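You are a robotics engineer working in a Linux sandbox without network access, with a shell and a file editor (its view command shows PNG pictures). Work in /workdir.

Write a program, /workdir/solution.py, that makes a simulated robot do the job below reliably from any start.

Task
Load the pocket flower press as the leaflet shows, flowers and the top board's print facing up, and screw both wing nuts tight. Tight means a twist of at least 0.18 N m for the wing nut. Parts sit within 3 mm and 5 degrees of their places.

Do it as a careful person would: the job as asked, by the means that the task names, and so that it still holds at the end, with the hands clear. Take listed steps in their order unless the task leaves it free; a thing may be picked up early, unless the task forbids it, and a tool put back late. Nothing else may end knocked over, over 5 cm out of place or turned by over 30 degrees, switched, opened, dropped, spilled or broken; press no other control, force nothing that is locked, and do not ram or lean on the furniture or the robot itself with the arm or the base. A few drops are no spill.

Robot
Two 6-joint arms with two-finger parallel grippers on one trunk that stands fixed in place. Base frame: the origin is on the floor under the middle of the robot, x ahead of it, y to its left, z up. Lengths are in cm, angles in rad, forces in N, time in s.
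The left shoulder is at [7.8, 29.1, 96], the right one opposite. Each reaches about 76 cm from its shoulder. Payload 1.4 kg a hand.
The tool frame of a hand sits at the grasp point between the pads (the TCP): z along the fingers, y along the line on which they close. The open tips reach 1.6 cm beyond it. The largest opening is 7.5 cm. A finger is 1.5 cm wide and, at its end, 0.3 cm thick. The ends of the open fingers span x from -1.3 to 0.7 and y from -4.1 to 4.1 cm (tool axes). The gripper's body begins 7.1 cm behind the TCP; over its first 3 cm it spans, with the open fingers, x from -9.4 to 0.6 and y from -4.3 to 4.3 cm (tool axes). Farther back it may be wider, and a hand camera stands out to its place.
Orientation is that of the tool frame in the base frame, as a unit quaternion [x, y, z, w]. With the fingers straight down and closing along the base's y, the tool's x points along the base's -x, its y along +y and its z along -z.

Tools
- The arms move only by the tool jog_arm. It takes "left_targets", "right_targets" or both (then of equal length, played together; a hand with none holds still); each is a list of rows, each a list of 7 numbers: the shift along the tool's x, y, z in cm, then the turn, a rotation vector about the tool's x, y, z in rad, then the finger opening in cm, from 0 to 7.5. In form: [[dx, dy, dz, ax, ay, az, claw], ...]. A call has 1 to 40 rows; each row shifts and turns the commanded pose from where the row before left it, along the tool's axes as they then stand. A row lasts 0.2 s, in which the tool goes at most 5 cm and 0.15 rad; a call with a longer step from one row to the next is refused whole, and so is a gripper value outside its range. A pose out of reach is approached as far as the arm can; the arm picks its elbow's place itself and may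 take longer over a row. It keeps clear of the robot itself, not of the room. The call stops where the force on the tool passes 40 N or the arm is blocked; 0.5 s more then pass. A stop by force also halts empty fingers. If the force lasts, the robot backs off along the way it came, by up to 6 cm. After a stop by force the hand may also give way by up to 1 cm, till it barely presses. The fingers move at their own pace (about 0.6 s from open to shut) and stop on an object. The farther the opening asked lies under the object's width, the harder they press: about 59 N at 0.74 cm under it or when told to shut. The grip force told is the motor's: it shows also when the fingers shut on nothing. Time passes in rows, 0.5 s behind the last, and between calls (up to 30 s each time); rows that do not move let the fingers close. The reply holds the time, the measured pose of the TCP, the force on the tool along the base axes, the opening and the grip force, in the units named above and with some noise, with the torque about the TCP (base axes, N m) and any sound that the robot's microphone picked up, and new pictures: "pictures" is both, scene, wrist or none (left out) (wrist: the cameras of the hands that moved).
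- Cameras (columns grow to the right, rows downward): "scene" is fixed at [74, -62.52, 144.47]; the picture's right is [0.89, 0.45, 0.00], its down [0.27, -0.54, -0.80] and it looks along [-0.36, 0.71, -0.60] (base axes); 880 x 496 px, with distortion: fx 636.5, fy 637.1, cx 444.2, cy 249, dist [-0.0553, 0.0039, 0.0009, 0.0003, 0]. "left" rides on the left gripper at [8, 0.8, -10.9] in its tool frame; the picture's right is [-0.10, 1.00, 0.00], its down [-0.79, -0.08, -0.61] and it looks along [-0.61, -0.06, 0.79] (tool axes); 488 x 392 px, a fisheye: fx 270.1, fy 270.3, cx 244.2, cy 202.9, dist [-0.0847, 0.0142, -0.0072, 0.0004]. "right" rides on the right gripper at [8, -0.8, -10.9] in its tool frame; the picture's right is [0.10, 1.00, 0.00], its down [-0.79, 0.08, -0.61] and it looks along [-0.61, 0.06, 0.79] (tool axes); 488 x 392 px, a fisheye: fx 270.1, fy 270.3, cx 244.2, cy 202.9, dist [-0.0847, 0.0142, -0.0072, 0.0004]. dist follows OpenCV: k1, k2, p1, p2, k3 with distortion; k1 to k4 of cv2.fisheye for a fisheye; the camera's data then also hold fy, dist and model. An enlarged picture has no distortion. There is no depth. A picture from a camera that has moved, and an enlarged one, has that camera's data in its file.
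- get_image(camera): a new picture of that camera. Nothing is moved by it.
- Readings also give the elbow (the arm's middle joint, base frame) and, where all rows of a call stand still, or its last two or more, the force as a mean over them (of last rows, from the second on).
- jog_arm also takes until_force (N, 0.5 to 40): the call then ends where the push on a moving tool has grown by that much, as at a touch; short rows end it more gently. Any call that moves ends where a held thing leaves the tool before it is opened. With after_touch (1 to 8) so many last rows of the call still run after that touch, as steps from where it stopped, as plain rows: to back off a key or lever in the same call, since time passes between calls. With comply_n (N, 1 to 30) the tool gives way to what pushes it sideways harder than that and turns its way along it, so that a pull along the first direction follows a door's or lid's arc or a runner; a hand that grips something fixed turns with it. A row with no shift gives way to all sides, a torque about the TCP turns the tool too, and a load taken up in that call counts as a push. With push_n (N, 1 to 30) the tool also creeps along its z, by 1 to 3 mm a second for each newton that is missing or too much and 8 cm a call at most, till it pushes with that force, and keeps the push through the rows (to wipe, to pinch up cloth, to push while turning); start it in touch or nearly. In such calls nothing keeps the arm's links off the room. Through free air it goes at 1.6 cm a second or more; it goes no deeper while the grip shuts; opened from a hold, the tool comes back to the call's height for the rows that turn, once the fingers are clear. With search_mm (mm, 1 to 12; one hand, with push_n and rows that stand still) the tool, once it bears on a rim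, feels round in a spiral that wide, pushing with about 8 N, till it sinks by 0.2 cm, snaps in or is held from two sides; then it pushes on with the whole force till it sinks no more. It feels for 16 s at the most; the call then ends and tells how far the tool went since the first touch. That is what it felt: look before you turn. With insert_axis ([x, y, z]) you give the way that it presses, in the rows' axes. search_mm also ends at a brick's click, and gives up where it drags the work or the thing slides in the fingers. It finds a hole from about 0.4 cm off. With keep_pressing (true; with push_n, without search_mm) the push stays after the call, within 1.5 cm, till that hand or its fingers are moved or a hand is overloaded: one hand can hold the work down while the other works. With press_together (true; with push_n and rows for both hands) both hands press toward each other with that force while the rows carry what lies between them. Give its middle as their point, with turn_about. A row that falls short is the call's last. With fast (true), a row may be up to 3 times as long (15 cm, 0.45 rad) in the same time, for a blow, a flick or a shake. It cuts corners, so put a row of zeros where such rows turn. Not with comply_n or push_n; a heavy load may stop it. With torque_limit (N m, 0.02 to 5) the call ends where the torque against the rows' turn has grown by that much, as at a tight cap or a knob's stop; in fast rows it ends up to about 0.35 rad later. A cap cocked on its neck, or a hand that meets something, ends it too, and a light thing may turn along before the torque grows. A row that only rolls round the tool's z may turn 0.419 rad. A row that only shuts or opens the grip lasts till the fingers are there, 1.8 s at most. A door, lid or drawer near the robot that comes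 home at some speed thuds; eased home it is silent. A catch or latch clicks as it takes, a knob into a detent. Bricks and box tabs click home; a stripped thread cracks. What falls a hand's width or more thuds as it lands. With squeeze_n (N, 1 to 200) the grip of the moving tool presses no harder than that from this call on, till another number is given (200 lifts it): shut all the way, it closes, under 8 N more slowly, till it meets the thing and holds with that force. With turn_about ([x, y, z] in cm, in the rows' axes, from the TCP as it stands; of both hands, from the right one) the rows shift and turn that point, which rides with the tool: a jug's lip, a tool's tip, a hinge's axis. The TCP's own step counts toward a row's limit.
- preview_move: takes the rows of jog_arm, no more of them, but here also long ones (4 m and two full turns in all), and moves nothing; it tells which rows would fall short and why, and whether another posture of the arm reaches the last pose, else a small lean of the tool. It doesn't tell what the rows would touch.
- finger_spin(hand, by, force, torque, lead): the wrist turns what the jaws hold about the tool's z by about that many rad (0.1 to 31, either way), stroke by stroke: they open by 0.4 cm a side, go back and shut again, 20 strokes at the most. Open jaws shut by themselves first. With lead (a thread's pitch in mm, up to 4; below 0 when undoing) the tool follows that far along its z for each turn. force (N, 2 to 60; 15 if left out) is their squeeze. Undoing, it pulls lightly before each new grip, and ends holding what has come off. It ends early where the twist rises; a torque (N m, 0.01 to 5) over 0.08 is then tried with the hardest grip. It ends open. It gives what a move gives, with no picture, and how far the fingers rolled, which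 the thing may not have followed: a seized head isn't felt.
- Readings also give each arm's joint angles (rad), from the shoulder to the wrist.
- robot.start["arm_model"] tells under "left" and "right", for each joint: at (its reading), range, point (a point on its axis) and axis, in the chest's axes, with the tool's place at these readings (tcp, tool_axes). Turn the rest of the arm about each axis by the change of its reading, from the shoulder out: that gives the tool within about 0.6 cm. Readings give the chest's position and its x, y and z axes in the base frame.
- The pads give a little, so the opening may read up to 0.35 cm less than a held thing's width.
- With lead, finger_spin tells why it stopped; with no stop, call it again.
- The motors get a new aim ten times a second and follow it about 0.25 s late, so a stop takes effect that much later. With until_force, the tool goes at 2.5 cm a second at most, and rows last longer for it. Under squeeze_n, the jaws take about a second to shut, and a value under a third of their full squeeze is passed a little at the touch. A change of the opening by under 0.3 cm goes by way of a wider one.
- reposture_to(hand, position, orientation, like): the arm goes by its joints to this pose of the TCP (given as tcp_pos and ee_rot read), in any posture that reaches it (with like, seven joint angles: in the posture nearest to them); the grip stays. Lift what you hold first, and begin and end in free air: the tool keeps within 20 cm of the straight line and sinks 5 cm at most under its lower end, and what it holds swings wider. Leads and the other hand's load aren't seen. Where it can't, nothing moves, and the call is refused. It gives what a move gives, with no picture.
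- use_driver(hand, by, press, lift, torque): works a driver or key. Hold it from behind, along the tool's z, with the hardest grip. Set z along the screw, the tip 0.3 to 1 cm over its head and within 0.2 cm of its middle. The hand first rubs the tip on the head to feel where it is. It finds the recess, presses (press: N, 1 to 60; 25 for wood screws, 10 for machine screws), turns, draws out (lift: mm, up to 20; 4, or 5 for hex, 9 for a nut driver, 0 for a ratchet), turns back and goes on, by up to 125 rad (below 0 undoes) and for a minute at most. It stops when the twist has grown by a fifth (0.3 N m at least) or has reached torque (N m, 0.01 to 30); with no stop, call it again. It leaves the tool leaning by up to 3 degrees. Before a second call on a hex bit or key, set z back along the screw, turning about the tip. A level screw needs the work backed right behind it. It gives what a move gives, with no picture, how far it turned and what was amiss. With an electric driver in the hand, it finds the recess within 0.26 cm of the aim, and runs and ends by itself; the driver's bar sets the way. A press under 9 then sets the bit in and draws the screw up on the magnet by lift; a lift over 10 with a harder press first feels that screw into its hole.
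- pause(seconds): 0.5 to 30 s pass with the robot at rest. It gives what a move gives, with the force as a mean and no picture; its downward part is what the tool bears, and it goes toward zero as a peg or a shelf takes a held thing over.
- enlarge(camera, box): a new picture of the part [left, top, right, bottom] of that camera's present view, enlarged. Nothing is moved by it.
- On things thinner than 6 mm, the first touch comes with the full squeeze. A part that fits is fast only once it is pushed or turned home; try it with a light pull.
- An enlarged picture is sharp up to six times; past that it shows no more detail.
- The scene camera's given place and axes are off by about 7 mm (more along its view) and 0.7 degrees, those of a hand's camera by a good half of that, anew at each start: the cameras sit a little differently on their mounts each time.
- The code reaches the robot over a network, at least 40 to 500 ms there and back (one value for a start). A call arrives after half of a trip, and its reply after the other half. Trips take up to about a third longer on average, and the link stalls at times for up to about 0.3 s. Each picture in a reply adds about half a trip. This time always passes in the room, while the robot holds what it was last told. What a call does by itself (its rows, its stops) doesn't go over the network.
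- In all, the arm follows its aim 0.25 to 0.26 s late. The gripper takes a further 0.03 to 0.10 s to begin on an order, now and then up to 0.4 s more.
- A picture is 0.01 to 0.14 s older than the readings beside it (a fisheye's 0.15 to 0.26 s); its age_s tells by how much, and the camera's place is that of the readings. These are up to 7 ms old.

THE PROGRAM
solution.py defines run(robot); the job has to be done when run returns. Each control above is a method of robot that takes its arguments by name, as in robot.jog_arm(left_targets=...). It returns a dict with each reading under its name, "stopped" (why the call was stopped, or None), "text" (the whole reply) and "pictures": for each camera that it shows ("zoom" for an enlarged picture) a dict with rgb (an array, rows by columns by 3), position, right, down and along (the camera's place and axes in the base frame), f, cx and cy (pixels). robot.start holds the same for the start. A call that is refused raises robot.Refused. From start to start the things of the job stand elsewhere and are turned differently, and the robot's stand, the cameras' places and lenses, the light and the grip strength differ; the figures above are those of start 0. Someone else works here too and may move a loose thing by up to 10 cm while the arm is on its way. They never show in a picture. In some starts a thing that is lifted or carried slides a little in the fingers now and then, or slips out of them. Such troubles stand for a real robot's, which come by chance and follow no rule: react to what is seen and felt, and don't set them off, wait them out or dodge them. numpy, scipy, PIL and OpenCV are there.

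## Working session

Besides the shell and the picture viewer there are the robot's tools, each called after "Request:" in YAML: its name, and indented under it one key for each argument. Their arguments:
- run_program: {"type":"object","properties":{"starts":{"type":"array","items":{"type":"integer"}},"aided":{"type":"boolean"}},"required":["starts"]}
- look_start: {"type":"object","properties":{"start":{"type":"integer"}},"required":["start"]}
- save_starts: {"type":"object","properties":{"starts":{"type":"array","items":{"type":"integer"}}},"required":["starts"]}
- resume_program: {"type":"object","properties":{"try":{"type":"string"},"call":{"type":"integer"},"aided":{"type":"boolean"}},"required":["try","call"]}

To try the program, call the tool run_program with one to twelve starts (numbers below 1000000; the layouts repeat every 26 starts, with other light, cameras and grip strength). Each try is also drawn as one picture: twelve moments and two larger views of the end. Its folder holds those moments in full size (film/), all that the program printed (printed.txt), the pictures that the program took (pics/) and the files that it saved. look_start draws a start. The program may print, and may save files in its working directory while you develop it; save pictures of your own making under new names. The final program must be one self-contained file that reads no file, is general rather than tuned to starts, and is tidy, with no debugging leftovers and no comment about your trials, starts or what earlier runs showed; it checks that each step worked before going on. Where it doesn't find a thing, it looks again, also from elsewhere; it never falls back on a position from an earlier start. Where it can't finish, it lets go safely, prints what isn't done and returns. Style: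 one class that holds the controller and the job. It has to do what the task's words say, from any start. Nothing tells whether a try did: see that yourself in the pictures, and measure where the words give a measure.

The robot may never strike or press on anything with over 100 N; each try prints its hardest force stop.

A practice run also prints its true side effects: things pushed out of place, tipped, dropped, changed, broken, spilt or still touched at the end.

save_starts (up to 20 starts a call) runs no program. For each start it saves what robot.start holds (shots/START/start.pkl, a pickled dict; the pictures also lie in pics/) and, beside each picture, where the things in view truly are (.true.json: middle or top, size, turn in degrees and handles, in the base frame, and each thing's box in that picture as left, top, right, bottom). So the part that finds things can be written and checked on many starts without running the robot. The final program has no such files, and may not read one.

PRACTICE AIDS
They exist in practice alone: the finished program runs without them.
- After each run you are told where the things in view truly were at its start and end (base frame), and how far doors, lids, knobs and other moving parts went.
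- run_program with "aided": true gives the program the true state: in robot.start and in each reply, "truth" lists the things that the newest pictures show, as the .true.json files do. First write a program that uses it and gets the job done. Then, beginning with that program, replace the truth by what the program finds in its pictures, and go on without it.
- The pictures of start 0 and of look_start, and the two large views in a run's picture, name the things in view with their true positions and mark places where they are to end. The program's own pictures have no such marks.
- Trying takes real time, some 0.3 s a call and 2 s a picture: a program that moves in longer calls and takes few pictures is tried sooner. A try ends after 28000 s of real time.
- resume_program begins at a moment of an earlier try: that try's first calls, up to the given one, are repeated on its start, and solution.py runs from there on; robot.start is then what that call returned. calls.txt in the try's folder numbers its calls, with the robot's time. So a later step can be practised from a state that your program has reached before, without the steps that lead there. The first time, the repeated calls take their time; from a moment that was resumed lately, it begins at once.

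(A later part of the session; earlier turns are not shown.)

```bash
cd /workdir; ls; wc -l src/*.py; cat dev/build.sh; cat src/a_geom.py src/b_cam.py src/c_fit.py src/d_shapes.py
```

```text
__pycache__
dev
pics
runs
shots
solution.py
src
start0
  129 src/a_geom.py
   66 src/b_cam.py
  174 src/c_fit.py
  115 src/d_shapes.py
  154 src/e_find.py
  447 src/g_core.py
  266 src/h_cards.py
  222 src/i_parts.py
  211 src/j_screw.py
   66 src/k_job.py
    4 src/z_run.py
 1854 total
#!/bin/sh
cd /workdir; cat src/[a-y]_*.py dev/harness.py dev/$1.py > solution.py; python -m py_compile solution.py
import itertools
from types import SimpleNamespace as Record

import cv2
import numpy as np
from scipy import ndimage
from scipy.optimize import least_squares
from scipy.spatial.transform import Rotation

UP = np.array([0.0, 0.0, 1.0])
JOINTS = [0, 1, 3, 4, 5, 6]


def unit(v):
    return v / np.maximum(np.linalg.norm(v, axis=-1, keepdims=True), 1e-12)


def wrap(angle, period=2 * np.pi):
    return (angle + period / 2) % period - period / 2


def turn(vector):
    """Rotation matrix of a rotation vector."""
    return cv2.Rodrigues(np.asarray(vector, float))[0]


def turn_vector(matrix):
    return Rotation.from_matrix(matrix).as_rotvec()


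def frame(position=(0, 0, 0), rotation=None):
    pose = np.eye(4)
    pose[:3, 3] = position
    if rotation is not None:
        pose[:3, :3] = rotation
    return pose


def inverse(pose):
    return frame(-pose[:3, :3].T @ pose[:3, 3], pose[:3, :3].T)


def apply(pose, points):
    return np.asarray(points, float) @ pose[:3, :3].T + pose[:3, 3]


def level(position, yaw):
    return frame(position, turn(UP * yaw))


def yaw_of(pose):
    return np.arctan2(pose[1, 0], pose[0, 0])


def shifted(pose, offset):
    return frame(pose[:3, 3] + offset, pose[:3, :3])


def nudged(pose, step):
    return pose @ frame(step[:3], turn(step[3:]))


def step_between(pose, other):
    """The shift and turn, in the first pose's own axes, that lead to the other."""
    step = inverse(pose) @ other
    return np.r_[step[:3, 3], turn_vector(step[:3, :3])]


def difference(goal, pose):
    """The shift and turn, in base axes, that lead from a pose to its goal."""
    return np.r_[goal[:3, 3] - pose[:3, 3], turn_vector(goal[:3, :3] @ pose[:3, :3].T)]


def hand_pose(position, heading=0.0, pitch=0.0, roll=0.0):
    """Tool pose with the fingers down, leaning by `pitch` toward `heading`, the camera behind them."""
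    rotation = turn(UP * heading) @ turn([roll, 0, 0]) @ turn([0, -pitch, 0])
    return frame(position, rotation @ np.diag([-1.0, 1.0, -1.0]))


def angle_about(axis, a, b):
    return np.arctan2(axis @ np.cross(a, b), a @ b - (a @ axis) * (b @ axis))


def arm_geometry(model, chest):
    arm = Record(at=np.array(model["at"])[JOINTS], limits=np.array(model["range"])[JOINTS],
                 points=np.array(model["point"])[JOINTS] + chest, axes=unit(np.array(model["axis"])[JOINTS]),
                 tool=frame(np.array(model["tcp"]) + chest,
                            Rotation.from_matrix(np.array(model["tool_axes"]).T).as_matrix()))
    arm.wrist = arm.points[5] + arm.axes[5] * ((arm.points[4] - arm.points[5]) @ arm.axes[5])
    return arm


def forward(arm, joints, with_jacobian=False):
    pose, points, axes = np.eye(4), [], []
    for point, axis, angle in zip(arm.points, arm.axes, joints - arm.at):
        points.append(apply(pose, point))
        axes.append(pose[:3, :3] @ axis)
        rotation = turn(axis * angle)
        pose = pose @ frame(point - rotation @ point, rotation)
    pose = pose @ arm.tool
    if with_jacobian:
        return pose, np.vstack([np.cross(axes, pose[:3, 3] - np.array(points)).T, np.array(axes).T])
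    return pose


def joints_for(arm, pose):
    """Closed-form joint angles for a tool pose, and how far (rad) they stay from limits and full stretch."""
    (foot, shoulder, elbow, hinge), (swivel, pitch, _, _, tilt, roll) = arm.points[:4], arm.axes
    move = pose @ inverse(arm.tool)
    wrist = apply(move, arm.wrist)
    q1 = angle_about(swivel, arm.wrist - foot, wrist - foot)
    back = turn(-swivel * q1)
    wrist, rotation = foot + back @ (wrist - foot), back @ move[:3, :3]
    tilt_now = unit(np.cross(pitch, rotation @ roll)) * np.sign(tilt @ np.cross(pitch, roll))
    total = angle_about(pitch, tilt, tilt_now)
    lean = turn(pitch * total)
    q5 = angle_about(tilt_now, lean @ roll, rotation @ roll)
    q6 = angle_about(roll, tilt, turn(-tilt * q5) @ lean.T @ rotation @ tilt)
    span = wrist - lean @ (arm.wrist - hinge) - shoulder
    upper, lower = elbow - shoulder, hinge - elbow
    a, b = np.linalg.norm(upper), np.linalg.norm(lower)
    cosine = (span @ span - a * a - b * b) / (2 * a * b)
    bend = np.arccos(np.clip(cosine, -1, 1))
    q3 = bend - angle_about(pitch, upper, lower)
    q2 = angle_about(pitch, upper + turn(pitch * q3) @ lower, span)
    joints = arm.at + [q1, q2, q3, wrap(total - q2 - q3), q5, q6]
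    joints[5] = wrap(joints[5])
    stretch = (0.985 - cosine) * 2
    return joints, min(stretch, np.min(joints - arm.limits[:, 0]), np.min(arm.limits[:, 1] - joints))


def lens(view, x, y):
    """Distorted image-plane coordinates of the ideal ones."""
    r2 = x * x + y * y
    if view.model == "fisheye":
        radius = np.sqrt(r2) + 1e-12
        angle = np.arctan(radius)
        scale = angle * np.polyval([*view.dist[3::-1], 1.0], angle ** 2) / radius
        return x * scale, y * scale
    if view.model == "radial":
        k1, k2, p1, p2, k3 = view.dist
        r2 = np.minimum(r2, 1.5)
        scale = 1 + r2 * (k1 + r2 * (k2 + r2 * k3))
        return (x * scale + 2 * p1 * x * y + p2 * (r2 + 2 * x * x),
                y * scale + 2 * p2 * x * y + p1 * (r2 + 2 * y * y))
    return x, y


def make_view(picture):
    axes = np.column_stack([picture["right"], picture["down"], picture["along"]])
    return Record(pose=frame(picture["position"], Rotation.from_matrix(axes).as_matrix()),
                  focal=np.array([picture["f"], picture.get("fy", picture["f"])]),
                  centre=np.array([picture["cx"], picture["cy"]]), model=picture.get("model"),
                  dist=picture.get("dist"), size=np.array(picture["rgb"].shape[1::-1]),
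                  image=picture["rgb"].astype(np.float32) + 12, hidden=None)


def tones(logarithms):
    """Brightness, redness and yellowness from the logarithms of red, green and blue."""
    return logarithms @ np.float32([[0.25, 1.8, 0.0], [0.5, -1.8, 1.5], [0.25, 0.0, -1.5]])


def project(view, points):
    local = (np.asarray(points, float) - view.pose[:3, 3]) @ view.pose[:3, :3]
    depth = np.maximum(local[..., 2], 1e-3)
    return np.stack(lens(view, local[..., 0] / depth, local[..., 1] / depth), -1) * view.focal + view.centre


def ray(view, pixels):
    wanted = (np.asarray(pixels, float) - view.centre) / view.focal
    ideal = wanted.copy()
    for _ in range(40 if view.model else 0):
        ideal += wanted - np.stack(lens(view, ideal[..., 0], ideal[..., 1]), -1)
    return unit(np.concatenate([ideal, np.ones_like(ideal[..., :1])], -1)) @ view.pose[:3, :3].T


def on_plane(view, pixels, height):
    direction = ray(view, pixels)
    return view.pose[:3, 3] + direction * (height - view.pose[2, 3]) / direction[..., 2:]


def cover(view, corners):
    """Mark the pixels behind a convex body as hidden."""
    corners = np.asarray(corners, float)
    shares = np.linspace(0, 1, 6)[:, None, None, None]
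    points = (shares * corners[:, None] + (1 - shares) * corners[None]).reshape(-1, 3)
    points = points[(points - view.pose[:3, 3]) @ view.pose[:3, 2] > 1]
    if view.hidden is None:
        view.hidden = np.zeros(view.image.shape[:2], np.float32)
    if len(points):
        cv2.fillConvexPoly(view.hidden, cv2.convexHull(np.clip(project(view, points), -8000, 8000).astype(np.int32)), 1.0)


def box(xs, ys, zs):
    return np.array([(x, y, z) for x in xs for y in ys for z in zs], float)


# An outline is an array of rows: point (3), tangent (3), outward direction (3), plain band behind it (cm), weight.
def line(start, end, outward, band=0.0, weight=1.0, spacing=0.25):
    start, end = np.asarray(start, float), np.asarray(end, float)
    count = max(2, int(np.linalg.norm(end - start) / spacing))
    points = start + np.outer((np.arange(count) + 0.5) / count, end - start)
    return np.hstack([points, np.tile([*unit(end - start), *outward, band, weight], (count, 1))])


def arc(centre, radius, count, band=0.0, weight=1.0, sense=1, facing=None, limit=0.15):
    """A level circle, or the part of it that faces one way; sense -1 makes it the rim of a hole."""
    angles = (np.arange(count) + 0.5) * 2 * np.pi / count
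    radial = np.column_stack([np.cos(angles), np.sin(angles), np.zeros(count)])
    rows = np.hstack([centre + radius * radial, np.cross(UP, radial), sense * radial, np.tile([band, weight], (count, 1))])
    return rows if facing is None else rows[radial[:, :2] @ unit(facing[:2]) > limit]


def cylinder_sides(eye, foot, radius, height, weight=1.0, spacing=0.2):
    side = unit(np.cross(UP, eye - foot))
    return np.vstack([line(foot + s * side * radius, foot + s * side * radius + UP * height, s * side, 0, weight, spacing)
                      for s in (1, -1)])


def slab(eye, length, width, thickness, bevel, band=0.3, spacing=0.25):
    """Edges of a bevelled plate whose top face is centred on the origin."""
    edges = []
    for outward, half, along in (((1, 0, 0), length / 2, width), ((-1, 0, 0), length / 2, width),
                                 ((0, 1, 0), width / 2, length), ((0, -1, 0), width / 2, length)):
        outward = np.array(outward, float)
        reach, slant = np.cross(UP, outward) * (along / 2 - 0.2), (eye @ outward - half) / max(eye[2], 1.0)
        crest, shoulder = outward * (half - bevel), outward * half - UP * bevel
        foot = crest - UP * thickness if slant > 1 else outward * half - UP * (thickness - bevel)
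        if slant * thickness > 0.1:
            parts = [(foot, 0.0, 0.7), (crest, band, 0.5)]
        else:
            parts = [(foot if slant > 0 else shoulder if slant > -1 else crest, band, 1.0)]
        edges += [line(at - reach, at + reach, outward, plain, weight, spacing * (1.0 if along < 8 else 1.5)) for at, plain, weight in parts]
    return np.vstack(edges)


def prism(corners, low, high, axes=(0, 1, 2)):
    """Planes (outward normal, offset) of a convex anticlockwise polygon drawn out along the third of `axes`."""
    corners = np.asarray(corners, float)
    normals = unit(np.roll(corners, -1, 0) - corners)[:, ::-1] * [1, -1]
    planes = np.vstack([np.column_stack([normals, np.zeros(len(corners)), np.sum(normals * corners, 1)]),
                        (0, 0, 1, high), (0, 0, -1, -low)])
    return planes[:, [*np.argsort(axes), 3]]


def unhidden(outline, eye, *bodies):
    """The outline without the points that convex bodies hide."""
    for planes in bodies:
        rate = (eye - outline[:, :3]) @ planes[:, :3].T
        crossings = (planes[:, 3] - outline[:, :3] @ planes[:, :3].T) / np.where(np.abs(rate) < 1e-9, 1e-9, rate)
        enters, leaves = np.where(rate < -1e-9, crossings, 0.0).max(1), np.where(rate < -1e-9, 1.0, crossings).min(1)
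        outline = outline[np.maximum(enters, 0.0) >= leaves]
    return outline


def moved(outline, pose):
    rotation = pose[:3, :3].T
    return np.hstack([apply(pose, outline[:, :3]), outline[:, 3:6] @ rotation, outline[:, 6:9] @ rotation, outline[:, 9:]])


def sample(image, pixels):
    pixels = np.asarray(pixels, np.float32)
    flat = pixels.reshape(-1, pixels.shape[-2], 2)
    values = cv2.remap(image, flat[..., 0], flat[..., 1], cv2.INTER_LINEAR, borderMode=cv2.BORDER_REPLICATE)
    return values.reshape(pixels.shape[:-1] + image.shape[2:])


def edge_profiles(view, outline, pose, reach):
    """Edge strength across each outline point, and how the point moves across its edge with pose and focal length."""
    def pixels(points, at=pose):
        return project(view, apply(at, points))

    points = outline[:, :3]
    here = pixels(points)
    tangent = unit(pixels(points + 0.01 * outline[:, 3:6]) - here)
    normal = tangent[:, ::-1] * [1, -1]
    scale = np.sum((pixels(points + 0.01 * outline[:, 6:9]) - here) * normal, 1) / 0.01
    normal *= np.where(scale < 0, -1, 1)[:, None]
    seen = np.all((here > 3) & (here < view.size - 4), 1)
    if view.hidden is not None:
        seen &= sample(view.hidden, here[None])[0] < 0.05
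    if seen.sum() < 4:
        return None
    slopes = np.column_stack([np.sum((pixels(points, nudged(pose, step)) - here) * normal, 1) / 1e-3
                              for step in np.eye(6) * 1e-3] + [np.sum((here - view.centre) * normal, 1)])
    here, tangent, normal, scale, slopes, outline = (a[seen] for a in (here, tangent, normal, scale, slopes, outline))
    margin = 16
    offsets = np.arange(-reach - margin, reach + margin + 1)
    grid = here[:, None] + normal[:, None] * offsets[None, :, None]
    profile = np.mean([sample(view.image, grid + tangent[:, None] * k) for k in (-2, -1, 0, 1, 2)], 0)
    change = ndimage.gaussian_filter1d(profile, 1.0, axis=1, order=1)
    surround = ndimage.gaussian_filter1d(profile, 4.0, axis=1)
    contrast = np.linalg.norm(tones(change / surround), axis=2)
    steepness = contrast * surround.mean(2)
    strength = contrast ** 2 / (contrast ** 2 + 0.03 ** 2)
    if view.hidden is not None:
        strength *= sample(view.hidden, grid) < 0.05
    total = np.cumsum(strength, 1)
    band = np.clip(outline[:, 9] * np.abs(scale), 2, margin - 5).astype(int)[:, None]
    index = np.arange(margin, margin + 2 * reach + 1)[None].repeat(len(here), 0)
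    behind = (np.take_along_axis(total, index - 4, 1) - np.take_along_axis(total, index - 4 - band, 1)) / band
    merit = strength[:, margin:-margin] * (1 - np.minimum(1.5 * behind, 0.9) * (outline[:, 9:10] > 0))
    left, middle, right = (steepness[:, margin + k:steepness.shape[1] - margin + k] for k in (-1, 0, 1))
    merit = np.where((middle >= left) & (middle > right), merit, 0.0)
    exact = offsets[margin:-margin] + 0.5 * (right - left) / np.maximum(2 * middle - left - right, 1e-9)
    best = np.argsort(-merit, 1)[:, :5]
    return slopes, np.take_along_axis(exact, best, 1), np.take_along_axis(merit, best, 1), outline


def solve_edges(slopes, offsets, merit, weight, information, pull, draws):
    """The pose step that puts most outline points on edges: random small sets, then reweighted least squares."""
    count = len(slopes)

    def support(steps, width):
        miss = offsets[None] - (steps @ slopes.T)[:, :, None]
        near = merit[None] * np.exp(-0.5 * (miss / width) ** 2)
        pick = near.argmax(2)
        return near.max(2), offsets[np.arange(count)[None], pick]

    def score(steps, width):
        return support(steps, width)[0] @ weight - 0.5 * np.einsum("ki,ij,kj->k", steps - pull, information, steps - pull)

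    def refined(steps):
        for width in (2.5, 2.0, 1.5, 1.2, 1.0, 0.8, 0.8):
            near, target = support(steps, width)
            weighted = (near * weight)[:, :, None] * slopes[None]
            normal = weighted.transpose(0, 2, 1) @ slopes + information
            steps = np.linalg.solve(normal, (np.einsum("kni,kn->ki", weighted, target) + information @ pull)[..., None])[..., 0]
        best = np.argmax(score(steps, 1.0))
        near, target = support(steps[best:best + 1], 1.2)
        return steps[best], near[0], target[0] - slopes @ steps[best], normal[best]

    def drawn(size, chance, step, held):
        """The best steps that meet `size` random edges each, otherwise held near `step`."""
        rows, columns = np.divmod(random.choice(chance.size, (draws, size), p=chance.ravel() / chance.sum()), merit.shape[1])
        a = slopes[rows]
        right = np.einsum("kni,kn->ki", a, offsets[rows, columns]) + information @ pull + held @ step
        steps = np.linalg.solve(a.transpose(0, 2, 1) @ a + information + held, right[..., None])[..., 0]
        return np.vstack([step, steps[np.argsort(-score(steps, 2.0))[:20]]])

    if not draws:
        return refined(np.zeros((1, 6)))
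    random = np.random.default_rng(0)
    leverage = np.einsum("ni,ij,nj->n", slopes, np.linalg.inv(slopes.T @ slopes + information), slopes)
    chance = merit ** 3 * leverage[:, None] + 1e-12
    step, near, miss, normal = refined(drawn(7, chance, np.zeros(6), np.zeros((6, 6))))
    for size, hold in ((2, 0.01), (4, 0.002)):
        unmet = np.abs(offsets - (slopes @ step)[:, None]) > 2
        step, near, miss, normal = refined(drawn(size, chance * (0.1 + unmet), step, hold * normal))
    return step, near, miss, normal


def fit_shape(view, shape, guess, spread, reaches):
    """Fit a shape's outline to a picture. `spread` holds the guess's doubt along and about the shape's own axes.

    Returns the pose, the share of the outline that lies on edges, the share that shows, and the matched edges.
    """
    information, pose = np.diag(1 / np.square(spread)), guess
    for reach in reaches:
        whole = shape(apply(inverse(pose), view.pose[:3, 3]))
        edges = edge_profiles(view, whole, pose, reach)
        if edges is None:
            return Record(pose=guess, quality=0.0, shown=0.0)
        slopes, offsets, merit, outline = edges
        pull, weight = step_between(pose, guess), outline[:, 10]
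        step, near, miss, _ = solve_edges(slopes[:, :6], offsets, merit, weight, information, pull, 700 if reach > 5 else 0)
        pose = nudged(pose, step)
    return Record(pose=pose, quality=near @ weight / weight.sum(), shown=len(outline) / len(whole),
                  outline=outline, near=near, miss=miss, slopes=slopes)


# The kit's measures in cm. Each shape's origin is the middle of its top face, x along its length.
TABLE = 76.0
LENGTH, WIDTH = 16.0, 5.2
HOLE_X, HOLE_RADIUS = 6.6, 0.385
BASE_TOP, BASE_PLATE, BOLT_HEIGHT, BOLT_RADIUS = 2.2, 1.4, 3.6, 0.3
REST_HEIGHT = 1.6
THICKNESS = {"fern": 0.4, "vent": 0.4, "daisy": 0.4, "board": 1.0}
FACES = {"fern": "fern", "vent": "plain", "daisy": "daisy", "board": "board"}
LAYERS = ["fern", "vent", "daisy", "vent", "board"]
WOOD_BEVEL, CARD_BEVEL = 0.1, 0.02
WASHER, WASHER_RADIUS = 0.4, 1.1
HUB, HUB_RADIUS, WING_HALF = 0.8, 0.68, 0.14
WING = np.array([(0.62, -0.65), (1.1, -0.37), (1.69, 0.31), (1.63, 0.9), (1.4, 1.07), (1.08, 1.02), (0.88, 0.9), (0.55, 0.0)])
LEAF_SPOTS, BARE_SPOTS = [(1.6, 0.75), (2.95, 0.9), (3.9, 0.0)], [(0.0, 0.9), (0.5, 1.3), (4.3, 1.3), (4.9, 0.8)]


def bolt_shape(eye, x, bare_from=0.0, weight=2.0):
    foot = np.array([x, 0.0, bare_from])
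    tip = np.array([x, 0.0, BOLT_HEIGHT])
    away = tip - eye
    steep = abs(away[2]) > np.hypot(*away[:2])
    edges = [arc(tip - UP * 0.1, BOLT_RADIUS, 20, 0, weight, facing=away) if steep
             else arc(tip, BOLT_RADIUS - 0.1, 16, 0, weight, facing=away, limit=0.4)]
    if np.hypot(*away[:2]) > 0.12 * abs(away[2]) and bare_from < BOLT_HEIGHT - 0.3:
        edges.append(cylinder_sides(eye, foot, BOLT_RADIUS, BOLT_HEIGHT - 0.1 - bare_from, weight / 2))
    return np.vstack(edges)


def press_shape(eye, top=np.eye(4), lid=True, washers=()):
    """The base with its feet and bolts, a stack on it whose top face lies at `top`, and washers at these ends."""
    stack = top[2, 3]
    plate = slab(eye - UP * stack, LENGTH, WIDTH, BASE_PLATE + stack, WOOD_BEVEL if stack < 0.1 or stack > 2 else CARD_BEVEL)
    upper = plate[:, 2] > -0.15
    feet = np.vstack([moved(slab(eye - foot, 2.2, 7.2, BASE_TOP - BASE_PLATE, WOOD_BEVEL, 0.2), frame(foot))
                      for foot in (np.array([x, 0.0, -BASE_PLATE]) for x in (-HOLE_X, HOLE_X))])
    body = prism([(-8.15, -2.75), (8.15, -2.75), (8.15, 2.75), (-8.15, 2.75)], -BASE_PLATE - 0.1, stack)
    edges = [moved(plate[upper & lid], top), moved(plate[~upper], frame(UP * stack)), unhidden(feet, eye, body) * np.r_[np.ones(10), 0.7]]
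    for end in (-1, 1):
        seat = np.array([end * HOLE_X, 0, stack + WASHER])
        edges.append(arc(seat, WASHER_RADIUS, 30, 0, 1.5, facing=eye - seat, limit=-0.3) if end in washers
                     else bolt_shape(eye, end * HOLE_X, stack))
    return np.vstack(edges)


def card_shape(eye, thickness=0.4, holes=(-HOLE_X, HOLE_X)):
    rims = [arc(np.array([x, 0.0, 0.0]), HOLE_RADIUS, 20, 0, 1.5, sense=-1) for x in holes]
    return np.vstack([slab(eye, LENGTH, WIDTH, thickness, WOOD_BEVEL if thickness > 0.5 else CARD_BEVEL), *rims])


def drum(radius, low, high, count=12):
    return np.vstack([arc(UP * height, radius, count)[:, :3] for height in (low, high)])


def drum_edges(eye, radius, height):
    return np.vstack([arc(np.zeros(3), radius, 48, 0, 0.8), arc(-UP * height, radius, 48, 0, 0.5, facing=eye, limit=0.3),
                      cylinder_sides(eye, -UP * height, radius, height, 0.7, 0.12)])


def washer_shape(eye):
    return np.vstack([drum_edges(eye, WASHER_RADIUS, WASHER), arc(np.zeros(3), 0.35, 16, 0, 1.5, sense=-1)])


def threaded_washer(eye):
    """A washer with the bolt standing in its hole."""
    return unhidden(drum_edges(eye, WASHER_RADIUS, WASHER), eye, prism(drum(BOLT_RADIUS + 0.05, 0, 0)[:12, :2], 0, 0.65))


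def nut_shape(eye):
    """A wing nut; its origin is the middle of the hub's top, its x along the wings."""
    edges = [drum_edges(eye, HUB_RADIUS, HUB), arc(np.zeros(3), 0.33, 16, 0, 1.5, sense=-1)]
    bodies = [prism(drum(HUB_RADIUS - 0.02, 0, 0)[:12, :2], 0.02 - HUB, -0.02)]
    near = np.copysign(WING_HALF, eye[1])
    for corners in (WING, WING[::-1] * [-1, 1]):
        planes = prism(corners, -WING_HALF, WING_HALF, (0, 2, 1))
        bodies.append(planes - [0, 0, 0, 0.02])
        for a, b, plane in zip(corners, np.roll(corners, -1, 0), planes):
            lit = plane[:3] @ eye > plane[3]
            edges += [line((a[0], y, a[1]), (b[0], y, b[1]), plane[:3], 0, weight, 0.11)
                      for y, weight in ([(near, 0.5), (-near, 1.0)] if lit else [(near, 1.0)])]
    return unhidden(np.vstack(edges), eye, *bodies)


def finger_shape(opening):
    """The fingers' outline in the tool frame, as the hand's camera sees it."""
    edges = []
    for side in (1, -1):
        def at(x, out, z):
            return x, side * (opening / 2 + out), z
        edges += [line(at(0.7, 0.215, 0.8), at(0.7, 0.5, -0.8), (0, side, 0), 0.0, 1, 0.11),
                  line(at(0.7, 0.69, -1.6), at(0.7, 2.02, -4.8), (0, side, 0), 0.3, 1, 0.19),
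                  line(at(-1.346, 0, 0.8), at(-3.689, 0, -2.8), (0, -side, 0), 0.0, 1, 0.15),
                  line(at(0.7, -0.05, 1.17), at(0.7, 0.2, 1.17), (0, 0, 1), 0.0, 1, 0.049)]
    return np.vstack(edges)


def hand_bodies(opening, margin):
    """Convex bodies in the tool frame that enclose the fingers and the gripper's front."""
    bodies = [box((-9.4, 0.7), (-6.3, 6.3), (-6.3 + margin, -11.0))]
    for side in (1, -1):
        inner = opening / 2 - margin
        rings = [box((-back - margin, 0.7 + margin), (side * inner, side * (opening / 2 + out + margin)), (z,))
                 for back, out, z in ((0.7, 0.3, 1.5 + margin), (2.8, 0.6, -1.3), (6.0, 2.3, -5.2), (7.0, 2.3, -7.0))]
        bodies += [np.vstack(pair) for pair in zip(rings, rings[1:])]
    return bodies


# A small part's outline, its origin's height over its underside, the height at which it is pinched, its width there,
# the ways it may be turned, and its bulk.
PARTS = {"washer": Record(shape=washer_shape, height=WASHER, spot=-WASHER / 2, width=2 * WASHER_RADIUS, turns=[np.eye(3)],
                          bodies=[drum(1.2, -0.45, 0.05)]),
         "nut": Record(shape=nut_shape, height=HUB, spot=0.0, width=2 * HUB_RADIUS, turns=[turn(UP * np.pi * k / 14) for k in range(14)],
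                       bodies=[drum(0.76, -0.85, 0.05)] + [
                           np.array([(side * x * 1.04, y, z) for x, z in WING for y in (-0.22, 0.22)]) for side in (1, -1)])}
```

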